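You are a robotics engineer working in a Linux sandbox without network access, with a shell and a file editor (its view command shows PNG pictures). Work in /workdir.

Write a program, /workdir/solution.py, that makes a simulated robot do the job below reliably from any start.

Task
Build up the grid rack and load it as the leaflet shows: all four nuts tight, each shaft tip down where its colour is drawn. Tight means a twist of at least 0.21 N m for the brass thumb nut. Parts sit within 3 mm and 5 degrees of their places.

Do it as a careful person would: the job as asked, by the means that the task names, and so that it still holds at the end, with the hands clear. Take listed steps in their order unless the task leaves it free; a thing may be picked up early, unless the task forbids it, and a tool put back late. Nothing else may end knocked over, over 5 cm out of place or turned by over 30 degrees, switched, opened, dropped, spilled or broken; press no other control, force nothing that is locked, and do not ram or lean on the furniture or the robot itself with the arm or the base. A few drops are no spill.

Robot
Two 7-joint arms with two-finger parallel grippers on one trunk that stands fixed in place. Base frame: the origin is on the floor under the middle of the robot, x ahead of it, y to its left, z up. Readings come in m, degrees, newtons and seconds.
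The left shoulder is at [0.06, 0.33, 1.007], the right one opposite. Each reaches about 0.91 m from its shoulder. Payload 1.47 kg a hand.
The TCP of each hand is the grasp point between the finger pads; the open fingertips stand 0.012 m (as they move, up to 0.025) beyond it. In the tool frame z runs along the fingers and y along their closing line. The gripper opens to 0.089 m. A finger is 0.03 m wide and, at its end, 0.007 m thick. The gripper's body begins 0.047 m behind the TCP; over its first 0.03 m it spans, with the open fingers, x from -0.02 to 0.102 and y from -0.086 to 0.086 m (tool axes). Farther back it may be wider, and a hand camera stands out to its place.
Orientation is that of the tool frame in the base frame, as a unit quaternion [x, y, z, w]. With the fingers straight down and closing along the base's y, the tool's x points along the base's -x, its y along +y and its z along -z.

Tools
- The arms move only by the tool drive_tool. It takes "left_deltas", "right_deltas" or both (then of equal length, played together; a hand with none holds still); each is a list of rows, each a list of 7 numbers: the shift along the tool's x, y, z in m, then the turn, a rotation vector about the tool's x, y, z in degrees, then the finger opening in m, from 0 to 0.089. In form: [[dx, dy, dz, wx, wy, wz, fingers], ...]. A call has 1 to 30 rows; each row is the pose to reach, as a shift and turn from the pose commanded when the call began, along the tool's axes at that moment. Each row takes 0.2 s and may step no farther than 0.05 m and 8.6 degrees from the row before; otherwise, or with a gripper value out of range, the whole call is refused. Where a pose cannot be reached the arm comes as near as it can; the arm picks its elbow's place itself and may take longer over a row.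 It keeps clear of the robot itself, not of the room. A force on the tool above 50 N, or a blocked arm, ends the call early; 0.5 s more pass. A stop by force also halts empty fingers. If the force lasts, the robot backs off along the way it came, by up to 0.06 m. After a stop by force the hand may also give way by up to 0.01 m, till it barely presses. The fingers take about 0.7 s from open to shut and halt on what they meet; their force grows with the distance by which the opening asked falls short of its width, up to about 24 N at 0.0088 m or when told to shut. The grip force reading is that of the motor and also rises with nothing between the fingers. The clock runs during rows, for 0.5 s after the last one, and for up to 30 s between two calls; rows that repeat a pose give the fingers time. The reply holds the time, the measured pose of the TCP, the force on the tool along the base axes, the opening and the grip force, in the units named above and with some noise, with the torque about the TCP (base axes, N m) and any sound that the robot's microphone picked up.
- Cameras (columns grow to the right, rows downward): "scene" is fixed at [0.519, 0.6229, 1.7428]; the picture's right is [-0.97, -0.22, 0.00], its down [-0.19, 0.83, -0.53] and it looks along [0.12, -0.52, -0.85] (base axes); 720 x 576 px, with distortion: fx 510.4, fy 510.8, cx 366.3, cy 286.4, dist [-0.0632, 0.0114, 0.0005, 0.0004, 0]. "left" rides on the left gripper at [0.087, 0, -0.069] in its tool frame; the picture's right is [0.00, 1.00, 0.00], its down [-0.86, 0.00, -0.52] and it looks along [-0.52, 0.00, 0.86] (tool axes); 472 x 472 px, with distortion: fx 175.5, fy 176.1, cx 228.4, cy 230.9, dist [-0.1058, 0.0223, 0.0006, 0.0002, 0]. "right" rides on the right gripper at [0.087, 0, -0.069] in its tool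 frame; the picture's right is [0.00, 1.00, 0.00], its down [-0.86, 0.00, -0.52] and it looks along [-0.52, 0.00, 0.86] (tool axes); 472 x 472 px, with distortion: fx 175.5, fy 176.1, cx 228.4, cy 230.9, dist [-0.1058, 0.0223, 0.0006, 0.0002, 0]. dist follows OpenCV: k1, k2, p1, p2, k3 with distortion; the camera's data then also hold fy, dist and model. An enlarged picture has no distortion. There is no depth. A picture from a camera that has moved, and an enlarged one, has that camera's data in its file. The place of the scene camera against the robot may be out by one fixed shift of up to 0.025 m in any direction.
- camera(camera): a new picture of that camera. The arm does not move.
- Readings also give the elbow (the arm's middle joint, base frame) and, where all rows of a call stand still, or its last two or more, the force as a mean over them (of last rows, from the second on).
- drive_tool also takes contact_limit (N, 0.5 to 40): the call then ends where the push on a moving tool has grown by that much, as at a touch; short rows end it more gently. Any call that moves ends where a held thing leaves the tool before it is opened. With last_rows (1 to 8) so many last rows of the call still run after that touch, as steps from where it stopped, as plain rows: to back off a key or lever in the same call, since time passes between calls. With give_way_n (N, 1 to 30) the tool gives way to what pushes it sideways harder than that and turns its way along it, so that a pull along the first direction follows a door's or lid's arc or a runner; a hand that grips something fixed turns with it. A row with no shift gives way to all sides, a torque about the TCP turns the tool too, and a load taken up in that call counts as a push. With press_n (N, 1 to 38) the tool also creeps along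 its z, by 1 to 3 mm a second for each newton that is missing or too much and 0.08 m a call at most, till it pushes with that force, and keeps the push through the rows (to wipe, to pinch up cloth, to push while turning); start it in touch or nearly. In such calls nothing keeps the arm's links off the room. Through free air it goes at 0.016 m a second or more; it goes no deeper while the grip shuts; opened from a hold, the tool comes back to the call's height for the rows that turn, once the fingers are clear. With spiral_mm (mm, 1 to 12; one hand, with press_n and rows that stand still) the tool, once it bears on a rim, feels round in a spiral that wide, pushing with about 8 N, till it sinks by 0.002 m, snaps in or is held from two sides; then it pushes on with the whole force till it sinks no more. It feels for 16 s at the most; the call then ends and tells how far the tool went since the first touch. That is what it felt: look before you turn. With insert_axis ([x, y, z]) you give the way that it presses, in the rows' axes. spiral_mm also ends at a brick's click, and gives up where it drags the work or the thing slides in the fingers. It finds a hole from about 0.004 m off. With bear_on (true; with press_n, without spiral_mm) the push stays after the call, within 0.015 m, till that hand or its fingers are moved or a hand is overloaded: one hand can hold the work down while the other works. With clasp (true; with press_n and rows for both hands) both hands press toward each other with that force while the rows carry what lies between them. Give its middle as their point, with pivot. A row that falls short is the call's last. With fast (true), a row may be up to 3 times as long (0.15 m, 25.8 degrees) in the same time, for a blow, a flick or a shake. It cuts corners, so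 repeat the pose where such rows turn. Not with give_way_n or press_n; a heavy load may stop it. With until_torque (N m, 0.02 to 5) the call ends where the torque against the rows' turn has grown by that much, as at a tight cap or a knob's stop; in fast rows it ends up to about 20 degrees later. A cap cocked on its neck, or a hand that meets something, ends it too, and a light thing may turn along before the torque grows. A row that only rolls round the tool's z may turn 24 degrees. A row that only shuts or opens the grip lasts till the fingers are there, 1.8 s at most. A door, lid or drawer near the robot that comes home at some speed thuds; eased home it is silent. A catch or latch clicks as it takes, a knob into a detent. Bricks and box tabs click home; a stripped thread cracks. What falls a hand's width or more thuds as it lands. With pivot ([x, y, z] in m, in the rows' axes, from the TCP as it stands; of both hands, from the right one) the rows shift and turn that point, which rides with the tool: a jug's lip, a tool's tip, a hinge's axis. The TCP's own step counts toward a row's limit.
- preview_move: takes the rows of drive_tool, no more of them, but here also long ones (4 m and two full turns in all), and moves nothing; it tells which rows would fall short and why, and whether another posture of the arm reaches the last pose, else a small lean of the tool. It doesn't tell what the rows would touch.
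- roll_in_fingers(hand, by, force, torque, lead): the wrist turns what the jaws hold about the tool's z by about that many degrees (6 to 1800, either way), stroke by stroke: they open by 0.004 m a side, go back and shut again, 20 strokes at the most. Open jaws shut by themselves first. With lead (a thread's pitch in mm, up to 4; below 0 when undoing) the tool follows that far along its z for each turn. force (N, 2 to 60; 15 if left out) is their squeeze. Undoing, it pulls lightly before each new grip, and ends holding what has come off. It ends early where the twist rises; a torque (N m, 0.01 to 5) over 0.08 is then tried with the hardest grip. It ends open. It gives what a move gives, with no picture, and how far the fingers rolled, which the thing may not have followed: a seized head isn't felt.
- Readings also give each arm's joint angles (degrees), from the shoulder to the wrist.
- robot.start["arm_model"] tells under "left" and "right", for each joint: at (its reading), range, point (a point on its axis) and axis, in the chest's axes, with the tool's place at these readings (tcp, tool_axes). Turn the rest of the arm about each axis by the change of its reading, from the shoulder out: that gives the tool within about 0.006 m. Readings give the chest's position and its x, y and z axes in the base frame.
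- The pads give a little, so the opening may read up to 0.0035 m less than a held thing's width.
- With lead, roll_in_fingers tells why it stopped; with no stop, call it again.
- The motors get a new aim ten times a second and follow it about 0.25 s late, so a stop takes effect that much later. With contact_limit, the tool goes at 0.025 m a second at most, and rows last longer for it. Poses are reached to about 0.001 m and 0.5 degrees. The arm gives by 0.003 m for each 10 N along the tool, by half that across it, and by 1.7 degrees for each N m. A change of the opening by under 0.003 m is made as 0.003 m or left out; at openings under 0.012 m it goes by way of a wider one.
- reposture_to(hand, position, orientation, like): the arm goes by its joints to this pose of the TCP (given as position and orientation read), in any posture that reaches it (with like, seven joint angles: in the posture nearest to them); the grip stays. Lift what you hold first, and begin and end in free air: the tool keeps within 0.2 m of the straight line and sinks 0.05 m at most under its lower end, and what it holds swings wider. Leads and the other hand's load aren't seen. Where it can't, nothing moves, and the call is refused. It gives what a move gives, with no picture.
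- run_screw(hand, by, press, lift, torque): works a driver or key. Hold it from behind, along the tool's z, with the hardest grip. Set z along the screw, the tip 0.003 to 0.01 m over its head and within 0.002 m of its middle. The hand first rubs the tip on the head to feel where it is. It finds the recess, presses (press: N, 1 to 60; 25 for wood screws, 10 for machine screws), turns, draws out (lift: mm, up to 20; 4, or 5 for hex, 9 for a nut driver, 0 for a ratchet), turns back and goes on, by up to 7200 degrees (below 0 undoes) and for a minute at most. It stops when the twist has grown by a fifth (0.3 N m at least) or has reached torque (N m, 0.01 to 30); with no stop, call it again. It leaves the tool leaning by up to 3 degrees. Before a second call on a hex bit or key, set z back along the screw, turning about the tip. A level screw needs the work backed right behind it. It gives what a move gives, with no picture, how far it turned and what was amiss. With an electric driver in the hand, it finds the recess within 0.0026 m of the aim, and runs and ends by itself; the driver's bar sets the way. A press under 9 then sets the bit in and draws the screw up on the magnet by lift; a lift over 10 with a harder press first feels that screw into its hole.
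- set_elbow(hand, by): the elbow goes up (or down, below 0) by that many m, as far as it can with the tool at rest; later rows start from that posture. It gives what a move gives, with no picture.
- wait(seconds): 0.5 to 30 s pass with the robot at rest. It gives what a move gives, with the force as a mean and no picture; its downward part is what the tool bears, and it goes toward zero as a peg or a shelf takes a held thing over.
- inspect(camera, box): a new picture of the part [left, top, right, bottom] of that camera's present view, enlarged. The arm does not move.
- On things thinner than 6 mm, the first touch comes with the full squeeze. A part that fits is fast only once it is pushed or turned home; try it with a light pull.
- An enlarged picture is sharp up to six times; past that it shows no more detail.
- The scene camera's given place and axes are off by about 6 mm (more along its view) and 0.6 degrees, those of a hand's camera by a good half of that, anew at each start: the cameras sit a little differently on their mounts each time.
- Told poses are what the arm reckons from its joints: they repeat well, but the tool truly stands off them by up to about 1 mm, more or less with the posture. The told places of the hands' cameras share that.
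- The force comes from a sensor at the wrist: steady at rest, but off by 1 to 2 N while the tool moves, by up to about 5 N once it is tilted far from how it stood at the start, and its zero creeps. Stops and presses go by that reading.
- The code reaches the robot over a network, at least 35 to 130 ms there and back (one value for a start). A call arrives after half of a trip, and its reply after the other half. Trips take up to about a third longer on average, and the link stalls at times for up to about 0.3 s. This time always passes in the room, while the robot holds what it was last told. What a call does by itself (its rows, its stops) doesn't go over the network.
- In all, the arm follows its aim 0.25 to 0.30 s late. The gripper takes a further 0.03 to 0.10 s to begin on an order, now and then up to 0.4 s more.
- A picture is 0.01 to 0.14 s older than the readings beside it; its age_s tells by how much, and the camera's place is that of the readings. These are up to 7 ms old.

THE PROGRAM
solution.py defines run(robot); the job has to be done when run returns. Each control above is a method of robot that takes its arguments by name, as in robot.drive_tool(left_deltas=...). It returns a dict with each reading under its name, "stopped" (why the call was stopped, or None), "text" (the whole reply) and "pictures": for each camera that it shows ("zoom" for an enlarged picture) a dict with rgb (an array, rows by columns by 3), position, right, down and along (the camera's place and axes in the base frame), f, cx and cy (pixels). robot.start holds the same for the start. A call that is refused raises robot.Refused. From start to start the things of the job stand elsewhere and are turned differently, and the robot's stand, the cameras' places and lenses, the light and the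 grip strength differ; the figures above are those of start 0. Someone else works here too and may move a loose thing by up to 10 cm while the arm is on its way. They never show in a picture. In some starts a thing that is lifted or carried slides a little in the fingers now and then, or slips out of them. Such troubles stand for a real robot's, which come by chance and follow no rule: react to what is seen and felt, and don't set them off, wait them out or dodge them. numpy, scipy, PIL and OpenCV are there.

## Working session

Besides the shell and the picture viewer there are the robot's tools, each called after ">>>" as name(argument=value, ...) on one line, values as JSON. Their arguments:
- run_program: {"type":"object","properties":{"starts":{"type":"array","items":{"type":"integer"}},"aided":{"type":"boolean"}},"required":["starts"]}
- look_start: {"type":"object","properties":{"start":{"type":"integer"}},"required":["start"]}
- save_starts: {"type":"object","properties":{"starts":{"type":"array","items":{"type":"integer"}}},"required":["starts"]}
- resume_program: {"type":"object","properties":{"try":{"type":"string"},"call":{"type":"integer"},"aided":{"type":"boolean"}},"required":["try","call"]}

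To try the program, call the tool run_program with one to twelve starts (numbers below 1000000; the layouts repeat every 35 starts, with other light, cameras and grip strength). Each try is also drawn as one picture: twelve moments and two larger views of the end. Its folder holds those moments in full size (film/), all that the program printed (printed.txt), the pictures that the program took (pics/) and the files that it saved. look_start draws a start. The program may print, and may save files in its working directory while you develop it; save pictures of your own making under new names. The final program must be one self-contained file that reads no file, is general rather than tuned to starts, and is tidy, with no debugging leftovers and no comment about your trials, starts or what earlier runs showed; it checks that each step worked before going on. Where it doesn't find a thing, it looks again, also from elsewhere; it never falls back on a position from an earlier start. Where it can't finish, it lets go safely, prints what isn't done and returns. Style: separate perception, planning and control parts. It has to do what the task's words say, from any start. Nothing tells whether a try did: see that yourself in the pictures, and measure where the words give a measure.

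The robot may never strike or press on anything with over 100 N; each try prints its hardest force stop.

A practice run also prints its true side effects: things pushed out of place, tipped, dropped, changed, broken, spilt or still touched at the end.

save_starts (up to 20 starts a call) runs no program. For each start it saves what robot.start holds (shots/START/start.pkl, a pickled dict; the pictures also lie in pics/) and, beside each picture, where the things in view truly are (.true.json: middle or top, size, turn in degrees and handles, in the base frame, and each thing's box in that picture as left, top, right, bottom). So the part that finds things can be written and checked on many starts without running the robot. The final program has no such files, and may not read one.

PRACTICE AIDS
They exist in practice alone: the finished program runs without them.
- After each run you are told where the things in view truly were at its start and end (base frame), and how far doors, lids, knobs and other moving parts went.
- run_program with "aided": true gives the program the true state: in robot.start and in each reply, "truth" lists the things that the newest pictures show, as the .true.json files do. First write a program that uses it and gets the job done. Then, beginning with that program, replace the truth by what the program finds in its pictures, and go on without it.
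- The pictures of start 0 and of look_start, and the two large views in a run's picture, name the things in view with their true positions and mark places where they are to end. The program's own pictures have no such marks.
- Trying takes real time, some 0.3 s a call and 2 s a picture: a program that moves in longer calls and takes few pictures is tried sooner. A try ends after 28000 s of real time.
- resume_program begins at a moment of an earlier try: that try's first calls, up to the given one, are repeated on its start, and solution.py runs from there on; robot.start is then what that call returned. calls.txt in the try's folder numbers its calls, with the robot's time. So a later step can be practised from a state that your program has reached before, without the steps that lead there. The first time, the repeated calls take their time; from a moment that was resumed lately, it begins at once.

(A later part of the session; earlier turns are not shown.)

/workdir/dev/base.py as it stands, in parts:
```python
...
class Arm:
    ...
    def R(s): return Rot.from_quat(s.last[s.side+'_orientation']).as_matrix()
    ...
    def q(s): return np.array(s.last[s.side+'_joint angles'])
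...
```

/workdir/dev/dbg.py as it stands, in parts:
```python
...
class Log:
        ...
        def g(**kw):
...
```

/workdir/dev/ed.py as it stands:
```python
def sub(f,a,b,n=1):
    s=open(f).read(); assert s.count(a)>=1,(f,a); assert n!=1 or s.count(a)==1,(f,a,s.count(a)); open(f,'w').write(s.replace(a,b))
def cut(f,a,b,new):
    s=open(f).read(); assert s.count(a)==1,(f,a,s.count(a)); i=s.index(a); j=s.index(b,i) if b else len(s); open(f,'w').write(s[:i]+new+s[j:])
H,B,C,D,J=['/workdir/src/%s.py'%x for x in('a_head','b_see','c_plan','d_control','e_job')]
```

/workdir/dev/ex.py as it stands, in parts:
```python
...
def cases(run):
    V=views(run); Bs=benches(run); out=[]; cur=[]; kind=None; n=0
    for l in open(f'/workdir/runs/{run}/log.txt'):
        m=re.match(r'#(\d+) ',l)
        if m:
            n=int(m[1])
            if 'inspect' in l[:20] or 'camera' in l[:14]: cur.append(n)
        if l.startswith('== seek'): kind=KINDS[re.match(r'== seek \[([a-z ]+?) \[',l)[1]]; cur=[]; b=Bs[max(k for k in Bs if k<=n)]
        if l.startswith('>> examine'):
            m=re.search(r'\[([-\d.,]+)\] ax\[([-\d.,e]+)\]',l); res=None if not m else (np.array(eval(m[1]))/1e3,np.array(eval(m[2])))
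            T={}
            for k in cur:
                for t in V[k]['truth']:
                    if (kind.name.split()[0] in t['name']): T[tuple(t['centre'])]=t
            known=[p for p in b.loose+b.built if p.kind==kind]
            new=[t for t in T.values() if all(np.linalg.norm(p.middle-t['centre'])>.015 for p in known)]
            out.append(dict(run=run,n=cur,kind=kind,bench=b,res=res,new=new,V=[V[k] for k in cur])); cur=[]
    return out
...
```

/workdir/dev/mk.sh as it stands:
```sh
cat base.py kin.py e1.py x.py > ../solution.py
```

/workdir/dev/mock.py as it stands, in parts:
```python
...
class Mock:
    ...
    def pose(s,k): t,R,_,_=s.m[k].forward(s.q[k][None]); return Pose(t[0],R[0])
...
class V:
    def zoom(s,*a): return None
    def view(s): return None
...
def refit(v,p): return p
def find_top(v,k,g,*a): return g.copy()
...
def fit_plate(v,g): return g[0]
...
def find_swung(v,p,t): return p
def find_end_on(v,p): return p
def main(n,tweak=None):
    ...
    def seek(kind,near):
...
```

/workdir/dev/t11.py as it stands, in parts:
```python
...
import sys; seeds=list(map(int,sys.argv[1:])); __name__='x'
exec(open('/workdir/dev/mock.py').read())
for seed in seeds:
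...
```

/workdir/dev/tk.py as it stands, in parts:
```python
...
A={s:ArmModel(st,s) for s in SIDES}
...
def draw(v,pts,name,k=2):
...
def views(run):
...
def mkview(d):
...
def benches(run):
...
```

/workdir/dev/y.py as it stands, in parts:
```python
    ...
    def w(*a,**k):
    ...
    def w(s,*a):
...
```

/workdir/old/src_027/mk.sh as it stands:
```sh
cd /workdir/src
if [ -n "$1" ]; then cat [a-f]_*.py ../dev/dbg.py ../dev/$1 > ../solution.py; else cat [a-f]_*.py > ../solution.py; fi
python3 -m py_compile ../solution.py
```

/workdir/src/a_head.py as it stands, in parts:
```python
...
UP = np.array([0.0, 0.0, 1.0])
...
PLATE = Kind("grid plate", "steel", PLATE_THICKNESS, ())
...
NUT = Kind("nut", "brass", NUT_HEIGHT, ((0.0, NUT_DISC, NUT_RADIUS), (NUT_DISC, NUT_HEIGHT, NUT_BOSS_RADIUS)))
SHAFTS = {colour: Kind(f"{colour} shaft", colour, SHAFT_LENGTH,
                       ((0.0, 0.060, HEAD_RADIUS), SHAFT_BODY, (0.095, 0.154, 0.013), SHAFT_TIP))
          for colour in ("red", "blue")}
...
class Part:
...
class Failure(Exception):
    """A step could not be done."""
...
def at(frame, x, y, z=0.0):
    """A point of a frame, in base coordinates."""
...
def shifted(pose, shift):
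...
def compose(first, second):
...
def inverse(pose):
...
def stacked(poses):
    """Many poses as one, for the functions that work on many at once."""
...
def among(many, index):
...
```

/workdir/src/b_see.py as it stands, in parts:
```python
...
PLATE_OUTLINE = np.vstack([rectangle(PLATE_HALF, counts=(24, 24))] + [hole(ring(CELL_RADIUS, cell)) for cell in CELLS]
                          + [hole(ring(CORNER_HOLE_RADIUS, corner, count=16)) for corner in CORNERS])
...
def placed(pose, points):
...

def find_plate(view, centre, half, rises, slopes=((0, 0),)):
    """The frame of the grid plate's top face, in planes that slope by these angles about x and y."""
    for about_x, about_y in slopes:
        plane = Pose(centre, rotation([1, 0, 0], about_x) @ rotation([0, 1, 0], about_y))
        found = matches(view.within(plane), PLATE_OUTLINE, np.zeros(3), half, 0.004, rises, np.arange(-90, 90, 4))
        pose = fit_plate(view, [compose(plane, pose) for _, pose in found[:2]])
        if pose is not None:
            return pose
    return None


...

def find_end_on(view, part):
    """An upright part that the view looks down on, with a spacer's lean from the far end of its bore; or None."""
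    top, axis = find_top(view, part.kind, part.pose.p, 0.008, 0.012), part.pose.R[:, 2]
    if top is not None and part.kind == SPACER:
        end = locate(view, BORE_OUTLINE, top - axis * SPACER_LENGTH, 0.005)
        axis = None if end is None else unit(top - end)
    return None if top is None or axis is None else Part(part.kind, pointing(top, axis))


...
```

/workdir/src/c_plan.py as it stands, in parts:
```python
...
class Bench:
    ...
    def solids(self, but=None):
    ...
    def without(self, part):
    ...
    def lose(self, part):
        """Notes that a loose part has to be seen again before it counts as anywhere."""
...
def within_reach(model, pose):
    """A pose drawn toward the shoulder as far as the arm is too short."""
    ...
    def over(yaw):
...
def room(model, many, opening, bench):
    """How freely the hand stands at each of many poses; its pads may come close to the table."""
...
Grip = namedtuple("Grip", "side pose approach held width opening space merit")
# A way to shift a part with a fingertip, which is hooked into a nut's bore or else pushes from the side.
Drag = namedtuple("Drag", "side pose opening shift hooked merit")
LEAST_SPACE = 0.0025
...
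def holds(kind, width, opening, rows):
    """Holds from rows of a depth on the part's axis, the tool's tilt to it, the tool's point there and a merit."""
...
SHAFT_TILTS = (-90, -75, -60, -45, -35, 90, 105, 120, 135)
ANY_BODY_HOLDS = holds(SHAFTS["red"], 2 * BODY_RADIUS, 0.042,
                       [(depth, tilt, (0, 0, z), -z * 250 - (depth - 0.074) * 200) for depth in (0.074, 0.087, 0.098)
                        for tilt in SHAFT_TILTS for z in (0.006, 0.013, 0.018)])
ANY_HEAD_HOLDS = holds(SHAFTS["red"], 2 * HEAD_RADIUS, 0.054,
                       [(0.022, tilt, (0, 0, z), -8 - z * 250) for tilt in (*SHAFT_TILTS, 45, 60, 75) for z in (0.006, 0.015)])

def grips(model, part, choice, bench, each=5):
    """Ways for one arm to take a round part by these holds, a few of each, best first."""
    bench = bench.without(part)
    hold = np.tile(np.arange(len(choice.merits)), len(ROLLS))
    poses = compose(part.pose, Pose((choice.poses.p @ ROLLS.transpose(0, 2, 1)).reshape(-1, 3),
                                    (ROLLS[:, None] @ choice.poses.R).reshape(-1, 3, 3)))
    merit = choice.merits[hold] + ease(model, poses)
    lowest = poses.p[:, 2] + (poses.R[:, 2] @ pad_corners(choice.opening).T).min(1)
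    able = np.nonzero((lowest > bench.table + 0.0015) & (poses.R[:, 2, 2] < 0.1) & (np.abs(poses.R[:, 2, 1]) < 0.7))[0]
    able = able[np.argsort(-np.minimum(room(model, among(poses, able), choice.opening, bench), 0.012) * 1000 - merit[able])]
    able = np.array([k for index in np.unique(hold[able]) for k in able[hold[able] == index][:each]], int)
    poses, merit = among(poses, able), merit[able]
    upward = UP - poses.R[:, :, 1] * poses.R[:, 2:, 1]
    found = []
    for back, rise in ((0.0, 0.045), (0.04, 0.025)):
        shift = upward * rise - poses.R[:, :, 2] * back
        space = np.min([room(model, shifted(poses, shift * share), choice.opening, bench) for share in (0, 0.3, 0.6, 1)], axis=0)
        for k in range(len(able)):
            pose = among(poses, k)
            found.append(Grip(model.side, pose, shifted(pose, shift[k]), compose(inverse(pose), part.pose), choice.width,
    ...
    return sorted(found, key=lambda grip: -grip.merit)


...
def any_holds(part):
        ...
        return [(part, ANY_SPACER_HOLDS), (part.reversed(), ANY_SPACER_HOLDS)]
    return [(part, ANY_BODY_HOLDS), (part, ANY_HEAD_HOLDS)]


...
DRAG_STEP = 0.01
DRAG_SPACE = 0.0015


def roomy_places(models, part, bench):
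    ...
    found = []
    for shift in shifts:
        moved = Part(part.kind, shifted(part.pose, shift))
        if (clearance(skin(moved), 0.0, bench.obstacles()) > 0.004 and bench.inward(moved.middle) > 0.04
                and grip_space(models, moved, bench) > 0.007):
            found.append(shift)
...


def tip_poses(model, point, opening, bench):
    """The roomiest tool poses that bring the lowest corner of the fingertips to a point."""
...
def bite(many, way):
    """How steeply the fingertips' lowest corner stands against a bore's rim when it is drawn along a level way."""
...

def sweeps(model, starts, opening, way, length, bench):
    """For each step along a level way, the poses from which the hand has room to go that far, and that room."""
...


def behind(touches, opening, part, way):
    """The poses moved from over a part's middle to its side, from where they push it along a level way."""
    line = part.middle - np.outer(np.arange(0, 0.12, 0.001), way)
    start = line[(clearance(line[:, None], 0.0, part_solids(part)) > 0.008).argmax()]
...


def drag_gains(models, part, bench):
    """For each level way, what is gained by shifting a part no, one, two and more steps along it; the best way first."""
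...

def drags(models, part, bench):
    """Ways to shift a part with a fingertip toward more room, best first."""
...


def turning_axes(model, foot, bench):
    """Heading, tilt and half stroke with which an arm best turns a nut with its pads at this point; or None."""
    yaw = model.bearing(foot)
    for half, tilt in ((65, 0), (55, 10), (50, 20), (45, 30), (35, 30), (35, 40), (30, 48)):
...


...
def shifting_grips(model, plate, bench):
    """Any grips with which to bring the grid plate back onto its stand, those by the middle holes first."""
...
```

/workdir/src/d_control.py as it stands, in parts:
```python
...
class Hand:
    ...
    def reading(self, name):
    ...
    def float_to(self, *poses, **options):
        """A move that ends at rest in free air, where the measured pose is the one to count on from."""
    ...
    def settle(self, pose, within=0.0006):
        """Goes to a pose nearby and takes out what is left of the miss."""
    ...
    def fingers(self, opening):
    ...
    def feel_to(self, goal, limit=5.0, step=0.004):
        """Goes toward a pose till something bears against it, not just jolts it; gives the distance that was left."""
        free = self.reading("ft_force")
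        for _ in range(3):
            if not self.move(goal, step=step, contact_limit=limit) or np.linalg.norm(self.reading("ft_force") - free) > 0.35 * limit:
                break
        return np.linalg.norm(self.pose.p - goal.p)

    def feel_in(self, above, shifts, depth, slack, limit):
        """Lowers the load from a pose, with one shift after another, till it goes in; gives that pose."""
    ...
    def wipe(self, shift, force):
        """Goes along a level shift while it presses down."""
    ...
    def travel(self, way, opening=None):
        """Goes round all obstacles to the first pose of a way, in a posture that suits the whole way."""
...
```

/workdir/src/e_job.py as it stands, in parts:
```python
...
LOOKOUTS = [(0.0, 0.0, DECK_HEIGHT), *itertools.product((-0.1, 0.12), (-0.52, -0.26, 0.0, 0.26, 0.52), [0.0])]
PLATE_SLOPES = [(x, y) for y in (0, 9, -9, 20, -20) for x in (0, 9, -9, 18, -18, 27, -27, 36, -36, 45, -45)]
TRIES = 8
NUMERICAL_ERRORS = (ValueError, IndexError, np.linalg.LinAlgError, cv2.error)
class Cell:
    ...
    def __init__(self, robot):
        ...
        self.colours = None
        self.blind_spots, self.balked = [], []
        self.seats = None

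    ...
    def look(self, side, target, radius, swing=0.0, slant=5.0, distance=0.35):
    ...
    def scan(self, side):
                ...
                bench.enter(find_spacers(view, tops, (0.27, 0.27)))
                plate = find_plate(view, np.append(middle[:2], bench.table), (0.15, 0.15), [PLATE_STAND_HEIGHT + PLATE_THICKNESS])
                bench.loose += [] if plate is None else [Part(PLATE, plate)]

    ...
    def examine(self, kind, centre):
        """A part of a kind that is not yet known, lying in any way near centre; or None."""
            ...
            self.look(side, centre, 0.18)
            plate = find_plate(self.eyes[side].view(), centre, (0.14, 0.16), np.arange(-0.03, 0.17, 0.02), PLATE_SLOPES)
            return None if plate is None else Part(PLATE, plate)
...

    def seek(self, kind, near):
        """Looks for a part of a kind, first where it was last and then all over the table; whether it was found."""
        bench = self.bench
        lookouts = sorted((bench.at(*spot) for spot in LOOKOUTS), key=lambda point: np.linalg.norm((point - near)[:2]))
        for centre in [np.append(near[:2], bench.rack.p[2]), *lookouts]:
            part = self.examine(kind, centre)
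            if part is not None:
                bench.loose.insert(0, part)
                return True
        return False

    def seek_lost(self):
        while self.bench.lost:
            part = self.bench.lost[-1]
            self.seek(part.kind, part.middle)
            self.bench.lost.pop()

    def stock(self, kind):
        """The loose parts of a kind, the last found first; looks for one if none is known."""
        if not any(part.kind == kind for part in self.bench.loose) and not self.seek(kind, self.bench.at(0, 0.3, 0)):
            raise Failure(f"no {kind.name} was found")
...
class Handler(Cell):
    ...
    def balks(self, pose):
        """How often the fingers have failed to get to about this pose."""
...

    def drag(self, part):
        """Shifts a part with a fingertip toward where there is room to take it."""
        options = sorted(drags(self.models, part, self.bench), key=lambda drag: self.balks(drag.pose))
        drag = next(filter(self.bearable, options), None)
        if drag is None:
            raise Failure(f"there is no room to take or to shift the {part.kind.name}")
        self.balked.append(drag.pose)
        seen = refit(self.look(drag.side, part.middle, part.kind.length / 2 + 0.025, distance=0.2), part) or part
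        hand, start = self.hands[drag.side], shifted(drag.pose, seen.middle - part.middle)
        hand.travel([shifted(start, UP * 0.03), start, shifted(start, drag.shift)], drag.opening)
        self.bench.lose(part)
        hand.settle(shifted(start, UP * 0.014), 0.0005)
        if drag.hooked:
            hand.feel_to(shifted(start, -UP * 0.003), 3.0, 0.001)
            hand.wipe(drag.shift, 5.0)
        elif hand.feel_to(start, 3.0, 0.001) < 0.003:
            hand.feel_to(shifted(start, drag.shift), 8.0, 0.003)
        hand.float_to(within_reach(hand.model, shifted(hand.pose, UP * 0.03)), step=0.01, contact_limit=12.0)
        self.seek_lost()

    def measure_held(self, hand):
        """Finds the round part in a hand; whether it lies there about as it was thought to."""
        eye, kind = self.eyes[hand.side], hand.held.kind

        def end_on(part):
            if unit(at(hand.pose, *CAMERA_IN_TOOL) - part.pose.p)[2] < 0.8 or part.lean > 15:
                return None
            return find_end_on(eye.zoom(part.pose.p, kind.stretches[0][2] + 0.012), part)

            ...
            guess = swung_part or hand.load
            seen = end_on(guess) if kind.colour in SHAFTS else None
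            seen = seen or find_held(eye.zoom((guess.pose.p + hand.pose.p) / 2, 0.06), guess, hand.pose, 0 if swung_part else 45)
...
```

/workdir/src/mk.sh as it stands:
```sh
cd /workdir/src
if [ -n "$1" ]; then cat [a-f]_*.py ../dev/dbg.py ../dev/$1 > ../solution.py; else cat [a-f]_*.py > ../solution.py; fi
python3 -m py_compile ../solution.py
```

```bash
cd /workdir; grep -n -A12 '^\*\* drop at row 24' runs/029_start76/log.txt | cut -c1-230 | tail -14; cat dev/v.py; python3 dev/v.py 029_start76 947 948 953 954
```

```text
1663:** drop at row 24
1664-#941 t2299 drive_tool {'left_deltas': 20} p[0.7209, 0.0283, 1.1093] q[10, 19, 16, 94, 2, 18, -10] F[0.1, 0.9, -7.5] T[0.05, 0.16, -0.04] w0.0433 g27.5 
1665-#942 t2301 drive_tool {'left_deltas': 7} p[0.6808, 0.0721, 1.0691] q[15, 10, 8, 112, -4, 7, 2] F[0.3, 0.3, 1.6] T[0.05, 0.2, -0.03] w0.0548 g0.4 
1666-#943 t2302 wait {'seconds': 0.5} p[0.6808, 0.0721, 1.069] q[15, 10, 8, 112, -4, 7, 2] F[0.2, 0.3, 1.4] T[0.05, 0.19, -0.03] w0.0548 g0.1 
1667-#944 t2304 drive_tool {'left_deltas': 1} p[0.6812, 0.0716, 1.0693] q[15, 10, 7, 112, -5, 7, 3] F[0.2, 0.1, 4.1] T[-0.04, 0.2, -0.05] w0.0441 g27.7 
1668-#945 t2306 drive_tool {'left_deltas': 4} p[0.6775, 0.0777, 1.069] q[15, 9, 8, 114, -3, 7, 2] F[-0.2, -1.4, 6.1] T[-0.46, 0.25, -0.11] w0.0441 g28.0 
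1669-#946 t2307 drive_tool {'left_deltas': 4} p[0.6797, 0.0809, 1.0678] q[16, 10, 6, 113, -6, 7, 5] F[-0.1, -0.8, 7.4] T[-0.38, 0.17, -0.08] w0.0441 g27.9 
1670-#947 inspect {'camera': 'right', 'box': [117, 60, 249, 191]}
1671->> find_swung  -> None 0.1s
1672-#948 inspect {'camera': 'left', 'box': [163, 226, 289, 352]}
1673->> find_end_on  -> None 0.0s
1674-#949 inspect {'camera': 'left', 'box': [124, 185, 328, 389]}
1675->> find_held  -> None 2.0s
# v.py run n n n ... : montage of stored views
exec(open('/workdir/dev/tk.py').read())
import sys
ims=[];W=int(os.environ.get('W',340))
for a in sys.argv[1:]:
    if 'start' in a: V=views(a); continue
    im=cv2.resize(mkview(V[int(a)]).rgb.clip(0,255).astype(np.uint8),(W,W),interpolation=cv2.INTER_AREA); cv2.putText(im,a,(4,14),0,.5,(255,255,0)); ims.append(im)
c=int(os.environ.get('C',4)); c=min(c,len(ims)); ims+=[ims[0]*0]*(-len(ims)%c)
Image.fromarray(np.vstack([np.hstack(ims[k:k+c]) for k in range(0,len(ims),c)])).save('/workdir/pics/a.png')
```

View /workdir/pics/a.png

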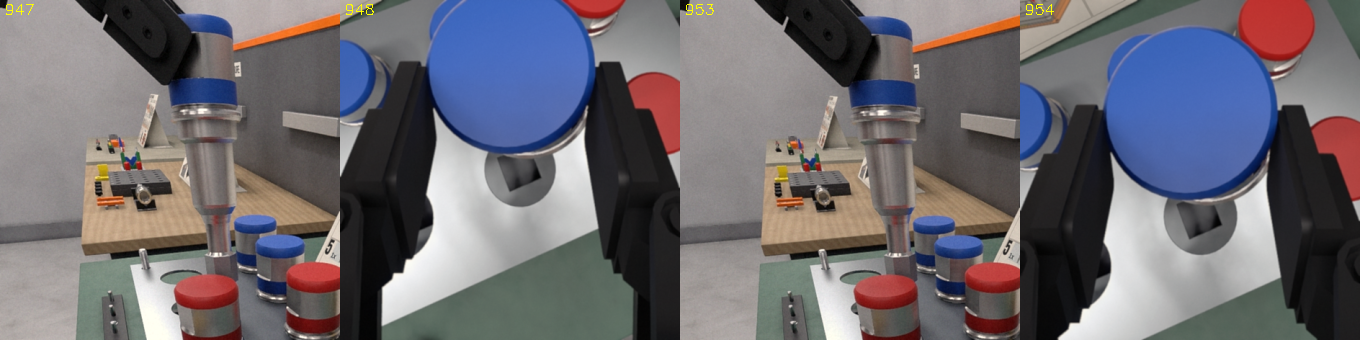

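```bash
cd /workdir; cat > dev/lg.py <<'E'
# lg.py RUN lo hi : compact log
import sys,re
run=sys.argv[1]; lo,hi=int(sys.argv[2]),int(sys.argv[3]); W=int(sys.argv[4]) if len(sys.argv)>4 else 150; n=0
for l in open(f'/workdir/runs/{run}/log.txt'):
    m=re.match(r'#(\d+) ',l)
    if m: n=int(m[1])
    if not lo<=n<=hi or re.match(r'#\d+ (inspect|camera)',l): continue
    m=re.match(r"#(\d+) t(\d+) (\w+) (\{.*?\}) p\[(.*?)\] q\[(.*?)\] F\[(.*?)\] T\[(.*?)\] w(\S+) g(\S+) ?(.*)",l)
    if m:
        o=re.sub(r"[{}' ]|_deltas|eft|ight|ontact_limit",'',m[4]); p=','.join('%.1f'%(float(x)*1e3) for x in m[5].split(','))
        l='%s %s %s p%s F%s w%.0f %s'%(m[1],'' if m[3]=='drive_tool' else m[3][:6],o,p,m[7].replace(' ',''),float(m[9])*1e3,m[11].replace('stopped early: ','')[:45])
    print(l.strip().replace(', ',',')[:W])
E
python3 dev/lg.py 029_start54 575 640 130 | head -64
```

```text
575  l:4 p762.4,82.9,950.2 F1.8,0.6,3.3 w43
576  l:4 p763.9,83.3,949.9 F0.7,-0.4,6.3 w43
577  l:4 p764.1,83.3,949.9 F-1.9,-0.2,9.8 w43
578  l:4 p764.4,83.1,949.7 F-3.5,-0.4,12.0 w43
579  l:13,c:5.0 p764.4,83.1,949.6 F0.7,-0.6,0.6 w43 stopped in row 4 (left hand): CONTACT
580  l:4 p764.6,83.6,949.6 F0.0,-1.3,3.8 w43
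581  l:4 p764.0,83.8,949.7 F3.3,-3.4,5.6 w43
582  l:4 p763.6,84.0,949.8 F4.8,-4.4,7.9 w43
583  l:4 p763.6,84.0,949.7 F6.9,-5.2,9.9 w43
584  l:13,c:5.0 p763.7,83.9,949.7 F2.0,0.2,0.7 w43 stopped in row 5 (left hand): CONTACT
585  l:4 p763.7,83.9,949.6 F3.7,-0.7,2.8 w43
586  l:4 p763.5,84.0,949.7 F5.7,0.9,5.1 w43
587  l:4 p763.5,83.5,949.6 F7.9,2.1,7.1 w43
588  l:4 p763.0,83.2,949.4 F9.0,3.0,8.8 w43
589  l:13,c:5.0 p763.0,83.0,949.0 F2.1,0.9,0.2 w43 stopped in row 4 (left hand): CONTACT
590  l:4 p763.2,83.0,948.9 F3.7,2.3,2.0 w43
591  l:4 p763.4,83.0,949.0 F2.6,3.7,4.4 w43
592  l:4 p763.5,82.8,948.9 F-0.4,5.8,7.1 w43
593  l:4 p763.7,81.7,949.0 F-0.1,7.2,8.5 w43
594  l:13,c:5.0 p763.5,80.9,947.9 F1.5,1.9,0.5 w43 stopped in row 5 (left hand): CONTACT
595  l:4 p763.5,80.7,947.9 F1.5,3.1,2.1 w43
596  l:4 p765.6,80.5,948.5 F-3.0,3.6,4.3 w43
597  l:4 p766.8,80.6,948.6 F-3.2,3.0,6.7 w43
598  l:4 p767.2,80.7,948.7 F-3.6,2.5,7.6 w43
599  l:13,c:5.0 p767.1,80.7,948.7 F-0.7,2.3,1.3 w43 stopped in row 4 (left hand): CONTACT
600  l:4 p767.6,80.9,948.9 F-1.7,0.1,3.1 w43
601  l:4 p762.3,83.3,948.7 F5.3,-2.1,3.5 w43
602  l:4 p760.9,83.8,949.2 F8.5,-2.6,5.1 w43
603  l:4 p760.0,84.2,949.1 F10.2,-2.9,7.0 w43
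604  l:13,c:5.0 p760.1,83.9,948.9 F2.5,0.8,1.2 w43 stopped in row 5 (left hand): CONTACT
605  l:4 p760.1,83.7,948.8 F3.8,0.1,2.1 w43
606  l:4 p765.0,83.3,948.3 F-3.5,2.0,4.8 w43
607  l:4 p766.0,83.3,948.1 F-6.2,1.5,7.1 w43
608  l:4 p766.5,82.9,947.9 F-6.6,1.6,7.8 w43
609  l:13,c:5.0 p767.3,82.7,948.2 F-1.3,0.9,1.3 w43 stopped in row 5 (left hand): CONTACT
610  l:4 p767.8,82.7,948.3 F-4.6,1.1,2.5 w43
611  l:4 p765.0,84.3,948.0 F6.8,-3.3,2.2 w43
612  l:4 p761.5,84.9,948.5 F8.1,-3.8,3.0 w43
613  l:4 p761.1,84.9,948.5 F10.6,-5.0,3.6 w43
614  l:13,c:5.0 p761.4,85.0,948.5 F2.9,0.4,1.0 w43 stopped in row 4 (left hand): CONTACT
615  l:4 p761.3,85.0,948.5 F3.9,-0.8,1.7 w43
616  l:16 p760.7,87.1,1067.6 F1.0,1.6,-9.1 w43
!! insert_shaft the blue shaft did not go in
617  r:10 p651.4,-218.6,1010.0 F0.3,0.3,-1.6 w60
== install [blue shaft [0.0413 0 0.158] method]
618  r:5 p651.2,-219.6,950.3 F0.6,0.4,-1.8 w60
== present [Hand function]
619  l:6 p763.2,82.1,1070.2 F1.0,1.8,-9.2 w43
T ded shaft [0.767,0.081,0.979] yaw 108.0 tilt 5 [0.887,1.072]
>> find_swung  -> blue [763.5,79.6,991.6] ax[-0.031,0.015,0.999] 0.1s
T ded shaft [0.767,0.081,0.979] yaw 108.0 tilt 5 [0.887,1.072]
>> find_end_on  -> blue [764.1,81.8,977.0] ax[-0.031,0.015,0.999] 0.1s
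622  l:6 p764.3,82.4,1084.7 F1.2,2.0,-9.1 w43
T ded shaft [0.766,0.082,0.994] yaw 108.0 tilt 3 [0.902,1.085]
>> find_swung  -> blue [765.1,80.4,991.4] ax[-0.052,0.017,0.999] 0.1s
T ded shaft [0.766,0.082,0.994] yaw 108.0 tilt 3 [0.902,1.085]
>> find_end_on  -> blue [767.2,81.9,992.2] ax[-0.052,0.017,0.999] 0.1s
625  l:6 p765.1,82.1,1083.8 F0.8,1.8,-8.9 w43
T ded shaft [0.762,0.083,0.993] yaw 109.0 tilt 0 [0.903,1.083]
>> find_swung  -> blue [759.9,81.8,990.9] ax[-0.011,0.008,1.0] 0.1s
T ded shaft [0.762,0.083,0.993] yaw 109.0 tilt 0 [0.903,1.083]
>> find_end_on  -> blue [763.7,82.1,991.9] ax[-0.011,0.008,1.0] 0.1s
== insert_shaft [P([765.0,82.0,1083.4] z[0.642,-0.228,-0.733]) P([765.0,82.0,940.4] z[0.642,-0.228,-0.733])]
628  l:4 p764.9,82.2,1083.8 F0.9,1.8,-9.2 w43
```

```bash
cd /workdir; python3 dev/lg.py 029_start54 538 566 130 | head -40;  python3 dev/lg.py 029_start54 629 650 130 | head -30
```

```text
T ded shaft [0.681,-0.118,0.919] yaw 75.0 tilt 7 [0.827,1.011]
>> find_held  -> blue [679.5,-120.0,915.3] ax[-0.005,-0.029,1.0] 3.4s
539  r:4 p678.6,-126.2,935.1 F0.3,0.5,-10.4 w32
540  l:23 p680.6,-122.3,1039.8 F1.0,1.9,0.4 w56
T ded shaft [0.68,-0.121,0.917] yaw 74.0 tilt 5 [0.826,1.009]
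>> find_top [blue shaft [679.1,-123.0,1004.6]] -> [678.0,-128.4,1005.8] 0.1s
542  l:5,c:5.0 p677.7,-128.7,1018.0 F1.2,1.6,0.5 w56
T ded shaft [0.68,-0.121,0.917] yaw 74.0 tilt 5 [0.826,1.009]
>> find_top [blue shaft [678.0,-128.4,1005.8]] -> [678.2,-128.3,1006.4] 0.1s
544  l:5,c:5.0 p678.1,-128.6,993.1 F0.9,1.9,0.7 w56
T ded shaft [0.68,-0.121,0.917] yaw 74.0 tilt 5 [0.826,1.009]
>> find_top [blue shaft [678.2,-128.3,1006.4]] -> [678.4,-128.6,1008.1] 0.1s
546  l:1 p678.2,-128.0,994.3 F2.9,3.0,0.8 w44
547  r:1 p678.5,-125.5,934.8 F0.3,1.0,-1.5 w60
548  r:7 p648.1,-241.0,923.1 F0.4,0.6,-1.5 w60
** true held blue [-59.0,1.7,48.3] ax[0.778,-0.02,-0.628]
549  r:6 p651.0,-218.9,950.1 F0.5,0.8,-1.4 w60
== present [Hand function]
550  l:30 p832.2,5.9,1054.9 F1.0,2.1,-9.1 w43
551  l:14 p761.1,81.6,1067.3 F1.3,2.3,-9.0 w43
T ded shaft [0.762,0.082,0.99] yaw 108.0 tilt 2 [0.899,1.081]
>> find_swung  -> blue [761.5,81.4,991.3] ax[-0.022,0.008,1.0] 0.1s
T ded shaft [0.762,0.082,0.99] yaw 108.0 tilt 2 [0.899,1.081]
>> find_end_on  -> blue [762.5,81.0,989.0] ax[-0.022,0.008,1.0] 0.1s
== insert_shaft [P([763.1,82.8,1069.9] z[0.707,-0.251,-0.661]) P([763.1,82.8,926.9] z[0.707,-0.251,-0.661])]
554  l:4 p762.7,82.8,1070.0 F1.1,2.0,-9.2 w43
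555  l:4 p763.2,82.7,1069.7 F0.8,2.0,-9.5 w43
556  l:4 p763.3,82.8,1069.9 F0.6,2.2,-9.1 w43
557  l:30,c:4.0 p762.5,82.6,1019.9 F0.9,2.0,-9.1 w43 stopped in row 27 (left hand): CONTACT
558  l:9,c:4.0 p763.2,82.6,1004.1 F0.7,1.9,-9.3 w43
559  l:4 p763.2,82.6,1004.4 F0.7,2.1,-9.4 w43
560  l:12,c:5.0 p762.9,83.0,946.2 F1.3,1.3,-9.3 w43
561  l:4 p763.1,83.3,946.7 F1.0,2.0,-9.1 w43
562  l:4 p763.4,82.4,946.9 F1.2,1.9,-9.3 w43
563  l:4 p762.9,82.7,947.1 F1.0,1.9,-9.5 w43
564  l:12,c:5.0 p763.4,82.7,937.3 F3.3,0.9,-6.4 w43 stopped in row 9 (left hand): CONTACT
565  l:5 p763.3,83.1,946.4 F1.1,2.1,-9.3 w43
566  l:4 p764.4,81.8,946.5 F1.1,2.0,-9.5 w43
629  l:30,c:4.0 p764.7,81.7,1025.0 F1.1,1.5,-8.8 w43
630  l:4,c:4.0 p764.5,81.9,1017.2 F0.9,2.1,-9.2 w43
631  l:4 p764.5,82.0,1017.4 F0.8,2.0,-9.0 w43
632  l:12,c:5.0 p764.6,82.2,959.5 F0.9,1.7,-9.5 w43
633  l:4 p765.1,81.8,959.7 F0.9,1.6,-9.7 w43
634  l:4 p764.7,82.0,960.9 F0.7,1.8,-9.3 w43
635  l:4 p765.4,81.7,960.0 F1.1,1.8,-9.0 w43
636  l:12,c:5.0 p765.0,81.7,938.9 F1.6,-0.5,-7.0 w43
637  l:1 p765.1,81.8,936.9 F0.8,1.8,0.1 w56
638  l:6 p765.2,81.8,981.8 F1.1,1.9,-0.2 w56
== centre_shaft [blue shaft [761.7,81.2,938.2] P([765.0,81.7,938.9] z[0.648,-0.227,-0.727])]
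639  r:9 p650.6,-219.7,1117.0 F0.5,0.8,-1.6 w60
640 repost hand:r p379.7,-469.9,1117.4 F0.4,0.1,-0.2 w60
641  r:4 p380.0,-469.6,1116.5 F0.1,-0.1,-0.2 w60
642  l:5 p761.6,81.4,969.3 F1.6,2.0,0.0 w56
T ded shaft [0.76,0.083,0.848] yaw 108.0 tilt 0 [0.758,0.938]
>> find_top [blue shaft [761.7,81.2,938.2]] -> [760.5,83.0,938.3] 0.1s
644  l:4 p764.7,82.0,973.9 F1.0,1.8,0.0 w56
645  l:8,c:5.0 p765.3,81.5,939.2 F0.9,1.6,-0.4 w56
646  l:1 p765.1,81.4,939.2 F0.7,1.4,-0.1 w43
647  l:4 p765.9,80.9,939.5 F1.1,1.8,-9.1 w43
648  l:4 p766.5,79.6,941.8 F1.2,1.8,-9.1 w43
649  l:4 p767.0,80.0,940.8 F1.0,1.6,-9.1 w43
650  l:4 p766.0,80.2,940.4 F0.9,1.7,-9.3 w43
```

```bash
cd /workdir; python3 dev/lg.py 029_start54 566 574 130; python3 dev/ev.py 029_start54 960 1030 120 'present|find_|insert|true held|T ded|!!' | head -14; python3 dev/lg.py 029_start54 968 990 110 | grep -v '^T\|^>>' | head -24
```

```text
566  l:4 p764.4,81.8,946.5 F1.1,2.0,-9.5 w43
567  l:4 p765.9,82.1,947.3 F1.1,2.1,-9.4 w43
568  l:4 p765.2,81.6,950.3 F-0.1,1.0,2.7 w43
569  l:14,c:5.0 p765.1,81.6,950.2 F1.0,0.7,0.3 w43 stopped in row 5 (left hand): CONTACT
570  l:4 p765.3,82.0,950.4 F0.0,0.7,3.2 w43
571  l:4 p763.6,82.5,950.7 F6.5,-1.7,5.6 w43
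572  l:4 p762.6,83.1,950.9 F7.6,-1.6,8.5 w43
573  l:4 p761.9,83.5,950.9 F8.5,-2.2,12.1 w43
574  l:14,c:5.0 p761.9,83.2,950.3 F1.5,1.3,-0.1 w43 stopped in row 4 (left hand): CONTACT
962 == present [Hand function]
964 T ded shaft [0.669,0.086,0.991] yaw 143.0 tilt 7 [0.898,1.084]
964 >> find_swung  -> blue [669.3,85.4,992.5] ax[0.133,-0.053,0.99] 0.1s
965 T ded shaft [0.669,0.086,0.991] yaw 143.0 tilt 7 [0.898,1.084]
965 >> find_end_on  -> blue [667.2,85.9,991.0] ax[0.133,-0.053,0.99] 0.1s
967 T ded shaft [0.682,0.082,0.992] yaw 143.0 tilt 1 [0.901,1.082]
967 >> find_swung  -> blue [681.7,79.4,991.1] ax[0.01,-0.006,1.0] 0.1s
968 T ded shaft [0.682,0.082,0.992] yaw 143.0 tilt 1 [0.901,1.082]
968 >> find_end_on  -> blue [680.1,82.5,992.0] ax[0.01,-0.006,1.0] 0.0s
968 == insert_shaft [P([679.9,82.4,1068.7] z[0.793,-0.319,-0.518]) P([679.9,82.4,925.7] z[0.793,-0.319,-0.518])]
1027 !! insert_shaft blue shaft did not go in
1029 == present [Hand function]
== insert_shaft [P([679.9,82.4,1068.7] z[0.793,-0.319,-0.518]) P([679.9,82.4,925.7] z[0.793,-0.319,-0.518])]
969  l:4 p680.5,82.7,1068.5 F1.7,1.8,-8.2 w43
970  l:4 p679.7,81.9,1068.5 F1.7,2.1,-8.3 w43
971  l:30,c:4.0 p679.5,82.6,1008.7 F1.5,1.9,-8.1 w43
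972  l:3,c:4.0 p679.7,82.7,1002.7 F1.6,2.1,-8.4 w43
973  l:4 p679.7,82.7,1002.9 F1.5,2.1,-8.3 w43
974  l:12,c:5.0 p680.4,82.0,947.9 F1.5,2.4,-4.4 w43
975  l:4 p680.0,82.1,947.9 F2.0,2.0,-1.1 w43
976  l:4 p679.7,81.5,947.7 F2.0,0.5,4.1 w43
977  l:4 p679.9,82.4,947.8 F2.2,1.2,5.5 w43
978  l:13,c:5.0 p680.3,82.7,947.7 F2.5,0.9,-1.5 w43 stopped in row 3 (left hand): CONTACT
979  l:4 p680.0,83.0,947.7 F2.2,1.0,-0.3 w43
980  l:4 p681.4,81.3,947.8 F0.0,1.0,3.8 w43
981  l:4 p681.8,81.6,947.8 F-1.3,1.7,6.4 w43
982  l:4 p681.8,81.8,947.8 F-1.8,1.9,9.5 w43
983  l:13,c:5.0 p682.7,81.4,947.9 F2.1,1.0,-0.6 w43 stopped in row 5 (left hand): CONTACT
984  l:4 p682.4,81.5,947.9 F1.4,0.9,2.6 w43
985  l:4 p677.9,83.1,947.2 F1.8,0.9,4.9 w43
986  l:4 p678.1,84.1,947.3 F1.8,1.9,5.9 w43
987  l:4 p678.0,83.3,947.4 F0.9,2.3,8.6 w43
988  l:13,c:5.0 p678.0,83.2,947.4 F2.0,2.0,0.0 w43 stopped in row 4 (left hand): CONTACT
989  l:4 p678.2,83.2,947.4 F1.5,2.2,0.5 w43
990  l:4 p681.0,84.2,947.5 F-0.8,2.5,4.1 w43
```

```bash
cd /workdir; python3 dev/lg.py 029_start113 1959 1977 200 | head -30; python3 dev/lg.py 029_start75 158 172 170 | head -24
```

```text
>> measure  -> red s[619.5,-193.2,754.5] ax[-0.958,0.238,0.161] 3.7s
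>> examine  -> red s[619.5,-193.2,754.5] ax[-0.958,0.238,0.161] 4.5s
>> arrived  -> False 0.0s
>> workable  -> [None None] 0.0s
== rearrange [red s[619.5,-193.2,754.5] ax[-0.958,0.238,0.161]]
>> workable  -> [G(left P([548.6,-178.0,779.3] z[0.382,0.06,-0.922]) sp12.5 m-2.9) [P([546.6,-185.3,823.0] z[0.382,0.06,-0.922]) P([548.6,-178.0,779.3] z[0.382,0.06,-0.922]) P([546.6,-185.3,823.0] z[0
== pick [red s[619.5,-193.2,754.5] ax[-0.958,0.238,0.161] G(left P([548.6,-178.0,779.3] z[0.382,0.06,-0.922]) sp12.5 m-2.9)]
1960  r:16 p378.8,-470.3,1115.6 F-2.1,-0.8,0.7 w89 stops so far: 2
1961  l:4 p380.5,470.2,1115.4 F-0.2,-1.0,0.2 w0 stops so far: 2
1962 repost hand:l p532.6,-171.1,1079.6 F-0.1,-0.8,0.3 w0 stops so far: 2
1963  l:11 p547.2,-185.1,822.9 F-0.2,-1.0,0.1 w54 stops so far: 2
T ded shaft [0.621,-0.193,0.76] yaw 76.0 tilt 86 [0.727,0.793]
>> refit [red s[619.5,-193.2,754.5] ax[-0.958,0.238,0.161]] -> red s[618.9,-190.6,754.7] ax[-0.967,0.196,0.161] 0.1s
1965  l:4 p545.5,-186.4,823.3 F0.0,-0.8,0.5 w54 stops so far: 2
1966  l:9,c:4.0 p547.3,-178.3,779.2 F-0.1,-0.6,0.3 w54 stops so far: 2
1967  l:1 p547.3,-178.5,779.9 F-0.1,-0.7,0.5 w44 stops so far: 2
1968  l:7 p547.0,-177.9,809.1 F-0.2,-1.0,-7.5 w43 stops so far: 2
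== put_down [Hand P([573.3,118.0,773.7] z[0.006,-0.5,-0.866]) 0.054]
1969  l:30 p574.3,117.0,908.8 F0.4,-1.3,-8.7 w43 stops so far: 2
1970  l:11 p587.5,124.5,888.8 F0.5,-0.3,-8.3 w48 stops so far: 3,the hardest at 59 N | stoppe
!! put_down the left hand did not get where it was sent (stopped in row 6 (left hand): the force on the tool passed its limit at 59 N (the readings are from after the stop); the commanded pose is now 
== install [red shaft [-0.0413 -0.0792 0.158] method]
1971  r:4 p379.5,-470.1,1115.8 F-2.2,-1.0,0.5 w89 stops so far: 3,the hardest at 59 N
1972 repost hand:r p654.0,-320.4,1079.3 F-2.2,-0.7,0.9 w89 stops so far: 3,the hardest at 59 N
1973  r:7 p652.4,-319.3,950.1 F-2.2,-1.1,1.1 w89 stops so far: 3,the hardest at 59 N
== present [Hand function]
== unload [Hand]
== put_down [Hand P([572.5,118.7,774.8] z[0.007,-0.5,-0.866]) 0.0636]
1974  l:15 p574.7,118.2,801.4 F-0.3,-1.3,0.3 w0 stops so far: 3,the hardest at 59 N | stoppe
!! put_down the red shaft slipped out of the fingers
158 repost hand:l p671.2,368.7,1080.1 F0.4,-0.2,-0.2 w45
159  l:12 p731.1,372.6,805.6 F0.1,0.3,-0.3 w76
>> refit [grid [730.9,361.0,763.1] ax[0.011,-0.004,1.0]] -> grid [730.2,360.7,763.4] ax[-0.002,0.0,1.0] 0.1s
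161  l:4 p729.6,371.5,806.7 F0.2,-0.5,-0.4 w76
162  l:9,c:4.0 p730.5,361.7,768.0 F0.5,-0.3,-0.4 w76
163  l:1 p730.6,361.8,767.8 F-2.9,-0.6,1.6 w52
164  l:7 p730.5,361.4,796.5 F0.2,-0.1,-9.0 w52
>> fit_plate  -> P([730.7,360.8,794.0] z[-0.004,0.007,1.0]) 0.2s
>> plate_pitch  -> 1 0.0s
** drop at row 16
166  l:19 p712.9,193.1,948.0 F0.6,0.3,0.1 w75
167 wait seconds:0.5 p712.6,193.2,947.4 F0.5,0.0,-0.2 w75
!! install the grid plate slipped out (inj)
168  l:10 p711.9,192.6,1007.1 F0.3,-0.1,-0.2 w75
== install [grid plate [0 0 0.109] method]
>> arrived  -> False 0.0s
== seek [grid plate [711.9,193.1,943.0]]
169  l:15 p625.1,211.8,1033.9 F0.0,-0.3,-0.2 w89
>> find_plate  -> P([720.5,24.6,779.9] z[-0.014,-0.055,0.998]) 2.0s
>> examine  -> grid [720.5,24.7,778.4] ax[-0.014,-0.055,0.998] 2.2s
>> arrived  -> False 0.0s
== restore_plate [grid [720.5,24.7,778.4] ax[-0.014,-0.055,0.998]]
>> workable  -> [None None] 0.0s
!! restore_plate there is no room to take the grid plate
```

```bash
cd /workdir; python3 - <<'E'
exec(open('/workdir/dev/ed.py').read())
# --- towing
sub(C,'''# A way to shift a part with a fingertip, which is hooked into a nut's bore or else pushes from the side.
Drag = namedtuple("Drag", "side pose opening shift hooked merit")''','''# A way to shift a part along the table: with a fingertip to "hook" a nut's bore or to "push", or with both to "tow".
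Drag = namedtuple("Drag", "side pose opening shift manner merit")''')
cut(C,'ANY_HEAD_HOLDS = holds(','\n\ndef grips(','''# A shaft would swing if it were lifted by one of its ends, but it can be towed by them.
TOWING_HOLDS = [holds(SHAFTS["red"], width, width + 0.01,
                      [(depth, tilt, (0, 0, z), 0.0) for tilt in (*SHAFT_TILTS, -105, -120, -135, 45, 60, 75) for z in reaches])
                for depth, width, reaches in ((0.02, 0.044, (0.008, 0.018)), (0.12, 0.018, (0.017, 0.022)), (0.168, 0.014, (0.02, 0.024)))]
''')
sub(C,"    return [(part, ANY_BODY_HOLDS), (part, ANY_HEAD_HOLDS)]","    return [(part, ANY_BODY_HOLDS)]")
sub(C,"DRAG_SPACE = 0.0015\n","")
cut(C,'def sweeps(','\n\ndef behind(','''def sweeps(model, starts, opening, way, length, bench, least):
    """For each step along a level way, the poses from which the hand has room to go that far, and that room."""
    space = room(model, shifted(starts, UP * 0.03), opening, bench)
    for far in np.arange(0, length + 1e-6, DRAG_STEP):
        space = np.minimum(space, room(model, shifted(starts, way * far), opening, bench))
        starts, space = among(starts, space > least), space[space > least]
        if not len(space):
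            return
        yield far, starts, space
''')
cut(C,'def drags(','\n\ndef turning_axes(','''def touches(model, part, bench):
    """Triples of a manner of dragging a part, an opening, and the tool poses that come into question for them."""
    for opening in (0.012, 0.045, 0.085):
        poses = tip_poses(model, part.middle + UP * 0.005, opening, bench)
        yield "push", opening, poses
        if part.kind == NUT and abs(part.lean - 90) > 75:
            yield "hook", opening, poses
    for choice in TOWING_HOLDS if part.kind.colour in SHAFTS else []:
        poses = [grip.pose for grip in grips(model, part, choice, bench) if grip.space > -0.003][:150]
        if poses:
            yield "tow", choice.opening, among(stacked(poses), model.able(stacked(poses), bench.solids()))


def drags(models, part, bench, least):
    """Ways to shift a part toward more room that leave the hand at least this much, best first."""
    bench = bench.without(part)
    options = [(model, *touch) for model in models for touch in touches(model, part, bench)]
    found = []
    for way, gains in drag_gains(models, part, bench):
        if sum(drag.merit > gains[2:].max() + 0.02 for drag in found) > 30:
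            break
        for model, manner, opening, starts in options:
            length = (len(gains) - 1) * DRAG_STEP
            if manner == "push":
                starts, length = behind(starts, opening, part, way), min(length, 0.04)
            elif manner == "hook":
                starts = among(starts, bite(starts, way) > 0.5)
            for far, able, space in sweeps(model, starts, opening, way, length, bench, least) if len(starts.p) else []:
                steps = round(far / DRAG_STEP)
                merits = np.minimum(space, 0.006) * 3 + gains[max(0, steps - (manner == "push")):steps + 1].mean()
                merits += np.minimum(bite(able, way), 1.0) * 0.02 if manner == "hook" else 0.02 * (manner == "tow") + 0.01
                found += [Drag(model.side, among(able, k), opening, way * far, manner, merits[k])
                          for k in np.argsort(-merits)[:6:3] if steps > 1]
    return sorted(found, key=lambda drag: -drag.merit)
''')
cut(J,'    def drag(self, part):','    def measure_held(self','''    def drag(self, part):
        """Shifts a part along the table toward where there is room to take it."""
        options = (drag for least in (0.0015, -0.002)
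                   for drag in sorted(drags(self.models, part, self.bench, least), key=lambda drag: self.balks(drag.pose)))
        drag = next(filter(self.bearable, options), None)
        if drag is None:
            self.bench.lose(part)
            raise Failure(f"there is no room to take or to shift the {part.kind.name}")
        self.balked.append(drag.pose)
        seen = refit(self.look(drag.side, part.middle, part.kind.length / 2 + 0.025, distance=0.2), part) or part
        hand, start = self.hands[drag.side], compose(seen.pose, compose(inverse(part.pose), drag.pose))
        hand.travel([shifted(start, UP * 0.03), start, shifted(start, drag.shift)], drag.opening)
        self.bench.lose(part)
        hand.settle(shifted(start, UP * 0.014), 0.0005)
        if drag.manner == "hook":
            hand.feel_to(shifted(start, -UP * 0.003), 3.0, 0.001)
            hand.wipe(drag.shift, 5.0)
        elif hand.feel_to(start, 3.0, 0.001) < 0.003:
            if drag.manner == "tow":
                hand.fingers(0.0)
                start = shifted(start, UP * 0.003)
            hand.feel_to(shifted(start, drag.shift), 14.0 if part.kind.colour in SHAFTS else 8.0, 0.003)
            hand.fingers(drag.opening)
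        hand.float_to(within_reach(hand.model, shifted(hand.pose, UP * 0.03)), step=0.01, contact_limit=12.0)
        self.seek_lost()

''')
# --- guard in feel_in
sub(D,'''        for shift in shifts:
            start = shifted(above, shift)
            self.settle(start)
''','''        free = self.reading("ft_force")
        for shift in shifts:
            start = shifted(above, shift)
            self.settle(start)
            if np.linalg.norm(self.reading("ft_force") - free) > 7.0:
                break
''')
# --- wider end-on search
sub(B,'''def find_end_on(view, part):
    """An upright part that the view looks down on, with a spacer's lean from the far end of its bore; or None."""
    top, axis = find_top(view, part.kind, part.pose.p, 0.008, 0.012), part.pose.R[:, 2]''','''def find_end_on(view, part, within):
    """An upright part that the view looks down on, with a spacer's lean from the far end of its bore; or None."""
    top, axis = find_top(view, part.kind, part.pose.p, within, 0.012), part.pose.R[:, 2]''')
sub(J,'''        def end_on(part):''','''        def end_on(part, within=0.008):''')
sub(J,"find_end_on(eye.zoom(part.pose.p, kind.stretches[0][2] + 0.012), part)","find_end_on(eye.zoom(part.pose.p, kind.stretches[0][2] + within + 0.004), part, within)")
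sub(J,"seen = end_on(guess) if kind.colour in SHAFTS else None","seen = end_on(guess) or end_on(guess, 0.025) if kind.colour in SHAFTS else None")
sub(J,"TRIES = 8","TRIES = 10")
# --- repeated finds
cut(J,'    def seek(self, kind, near):','    def seek_lost(self)','''    def seek(self, kind, near):
        """Looks for a part of a kind, first where it was last and then all over the table; whether it was found.

        What is found in one place for the third time counts only if there is nothing else."""
        bench, found = self.bench, []

        def repeats(part):
            return sum(other.kind == kind and np.linalg.norm(part.middle - other.middle) < 0.01 for other in self.finds)

        lookouts = sorted((bench.at(*spot) for spot in LOOKOUTS), key=lambda point: np.linalg.norm((point - near)[:2]))
        for part in filter(None, (self.examine(kind, centre) for centre in [np.append(near[:2], bench.rack.p[2]), *lookouts])):
            found.append(part)
            if repeats(part) < 2:
                break
        if found:
            bench.loose.insert(0, min(found, key=repeats))
            self.finds.append(bench.loose[0])
        return bool(found)

''')
sub(J,"self.blind_spots, self.balked = [], []","self.finds, self.blind_spots, self.balked = [], [], []")
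# --- lower plate is no grid plate
sub(B,'''def find_plate(view, centre, half, rises, slopes=((0, 0),)):
    """The frame of the grid plate's top face, in planes that slope by these angles about x and y."""''','''def find_plate(view, rack, centre, half, rises, slopes=((0, 0),)):
    """The frame of the grid plate's top face, in planes that slope by these angles about x and y; or None.

    The rack's lower plate has the same border and is passed over."""
    def is_other(pose):
        return pose is not None and np.linalg.norm(pose.p - rack.p) > 0.035
''' + "")
sub(B,'''        pose = fit_plate(view, [compose(plane, pose) for _, pose in found[:2]])
        if pose is not None:''','''        pose = fit_plate(view, list(filter(is_other, (compose(plane, pose) for _, pose in found)))[:2])
        if is_other(pose):''')
sub(J,"find_plate(view, np.append(","find_plate(view, bench.rack, np.append(")
sub(J,"find_plate(self.eyes[side].view(), centre,","find_plate(self.eyes[side].view(), self.bench.rack, centre,")
sub('/workdir/dev/mock.py',"def find_end_on(v,p): return p","def find_end_on(v,p,w): return p")
E
sh src/mk.sh; cat > dev/t22.py <<'E'
exec(open('/workdir/dev/tk.py').read())
run='029_start75'; V=views(run); b=list(benches(run).values())[-1]
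SL=[(x, y) for y in (0, 9, -9, 20, -20) for x in (0, 9, -9, 18, -18, 27, -27, 36, -36, 45, -45)]
for n in V:
    if 169<=n<=172 and not V[n]['args']:
        v=mkview(V[n]); t0=time.time(); print([ (t['centre'],t['yaw'],t['tilt']) for t in V[n]['truth'] if 'plate' in t['name']])
        p=find_plate(v,b.rack,np.array([.7119,.1931,.78]),(.14,.16),np.arange(-.03,.17,.02),SL); print(n,p,time.time()-t0)
        if p: draw(v,placed(p,PLATE_OUTLINE),'a',2); P=Part(PLATE,p); b.loose=[q for q in b.loose if q.kind!=PLATE]; g=shifting_grips(A['left'],P,b); print(len(g),[round(x.space*1e3) for x in g[:20]])
        else: draw(v,np.zeros((1,3)),'a',2)
E
OMP_NUM_THREADS=1 python3 dev/t22.py
```

```text
[([0.71, 0.251, 0.83], -92.0, 39)]
171 Pose(p=array([0.71  , 0.2575, 0.8358]), R=array([[ 0.9956, -0.0771,  0.0539],
       [ 0.0449,  0.8927,  0.4485],
       [-0.0827, -0.4441,  0.8922]])) 15.083275079727173
89 [15, 15, 15, 15, 15, 15, 15, 15, 15, 15, 15, 15, 15, 15, 15, 15, 15, 15, 15, 15]
```

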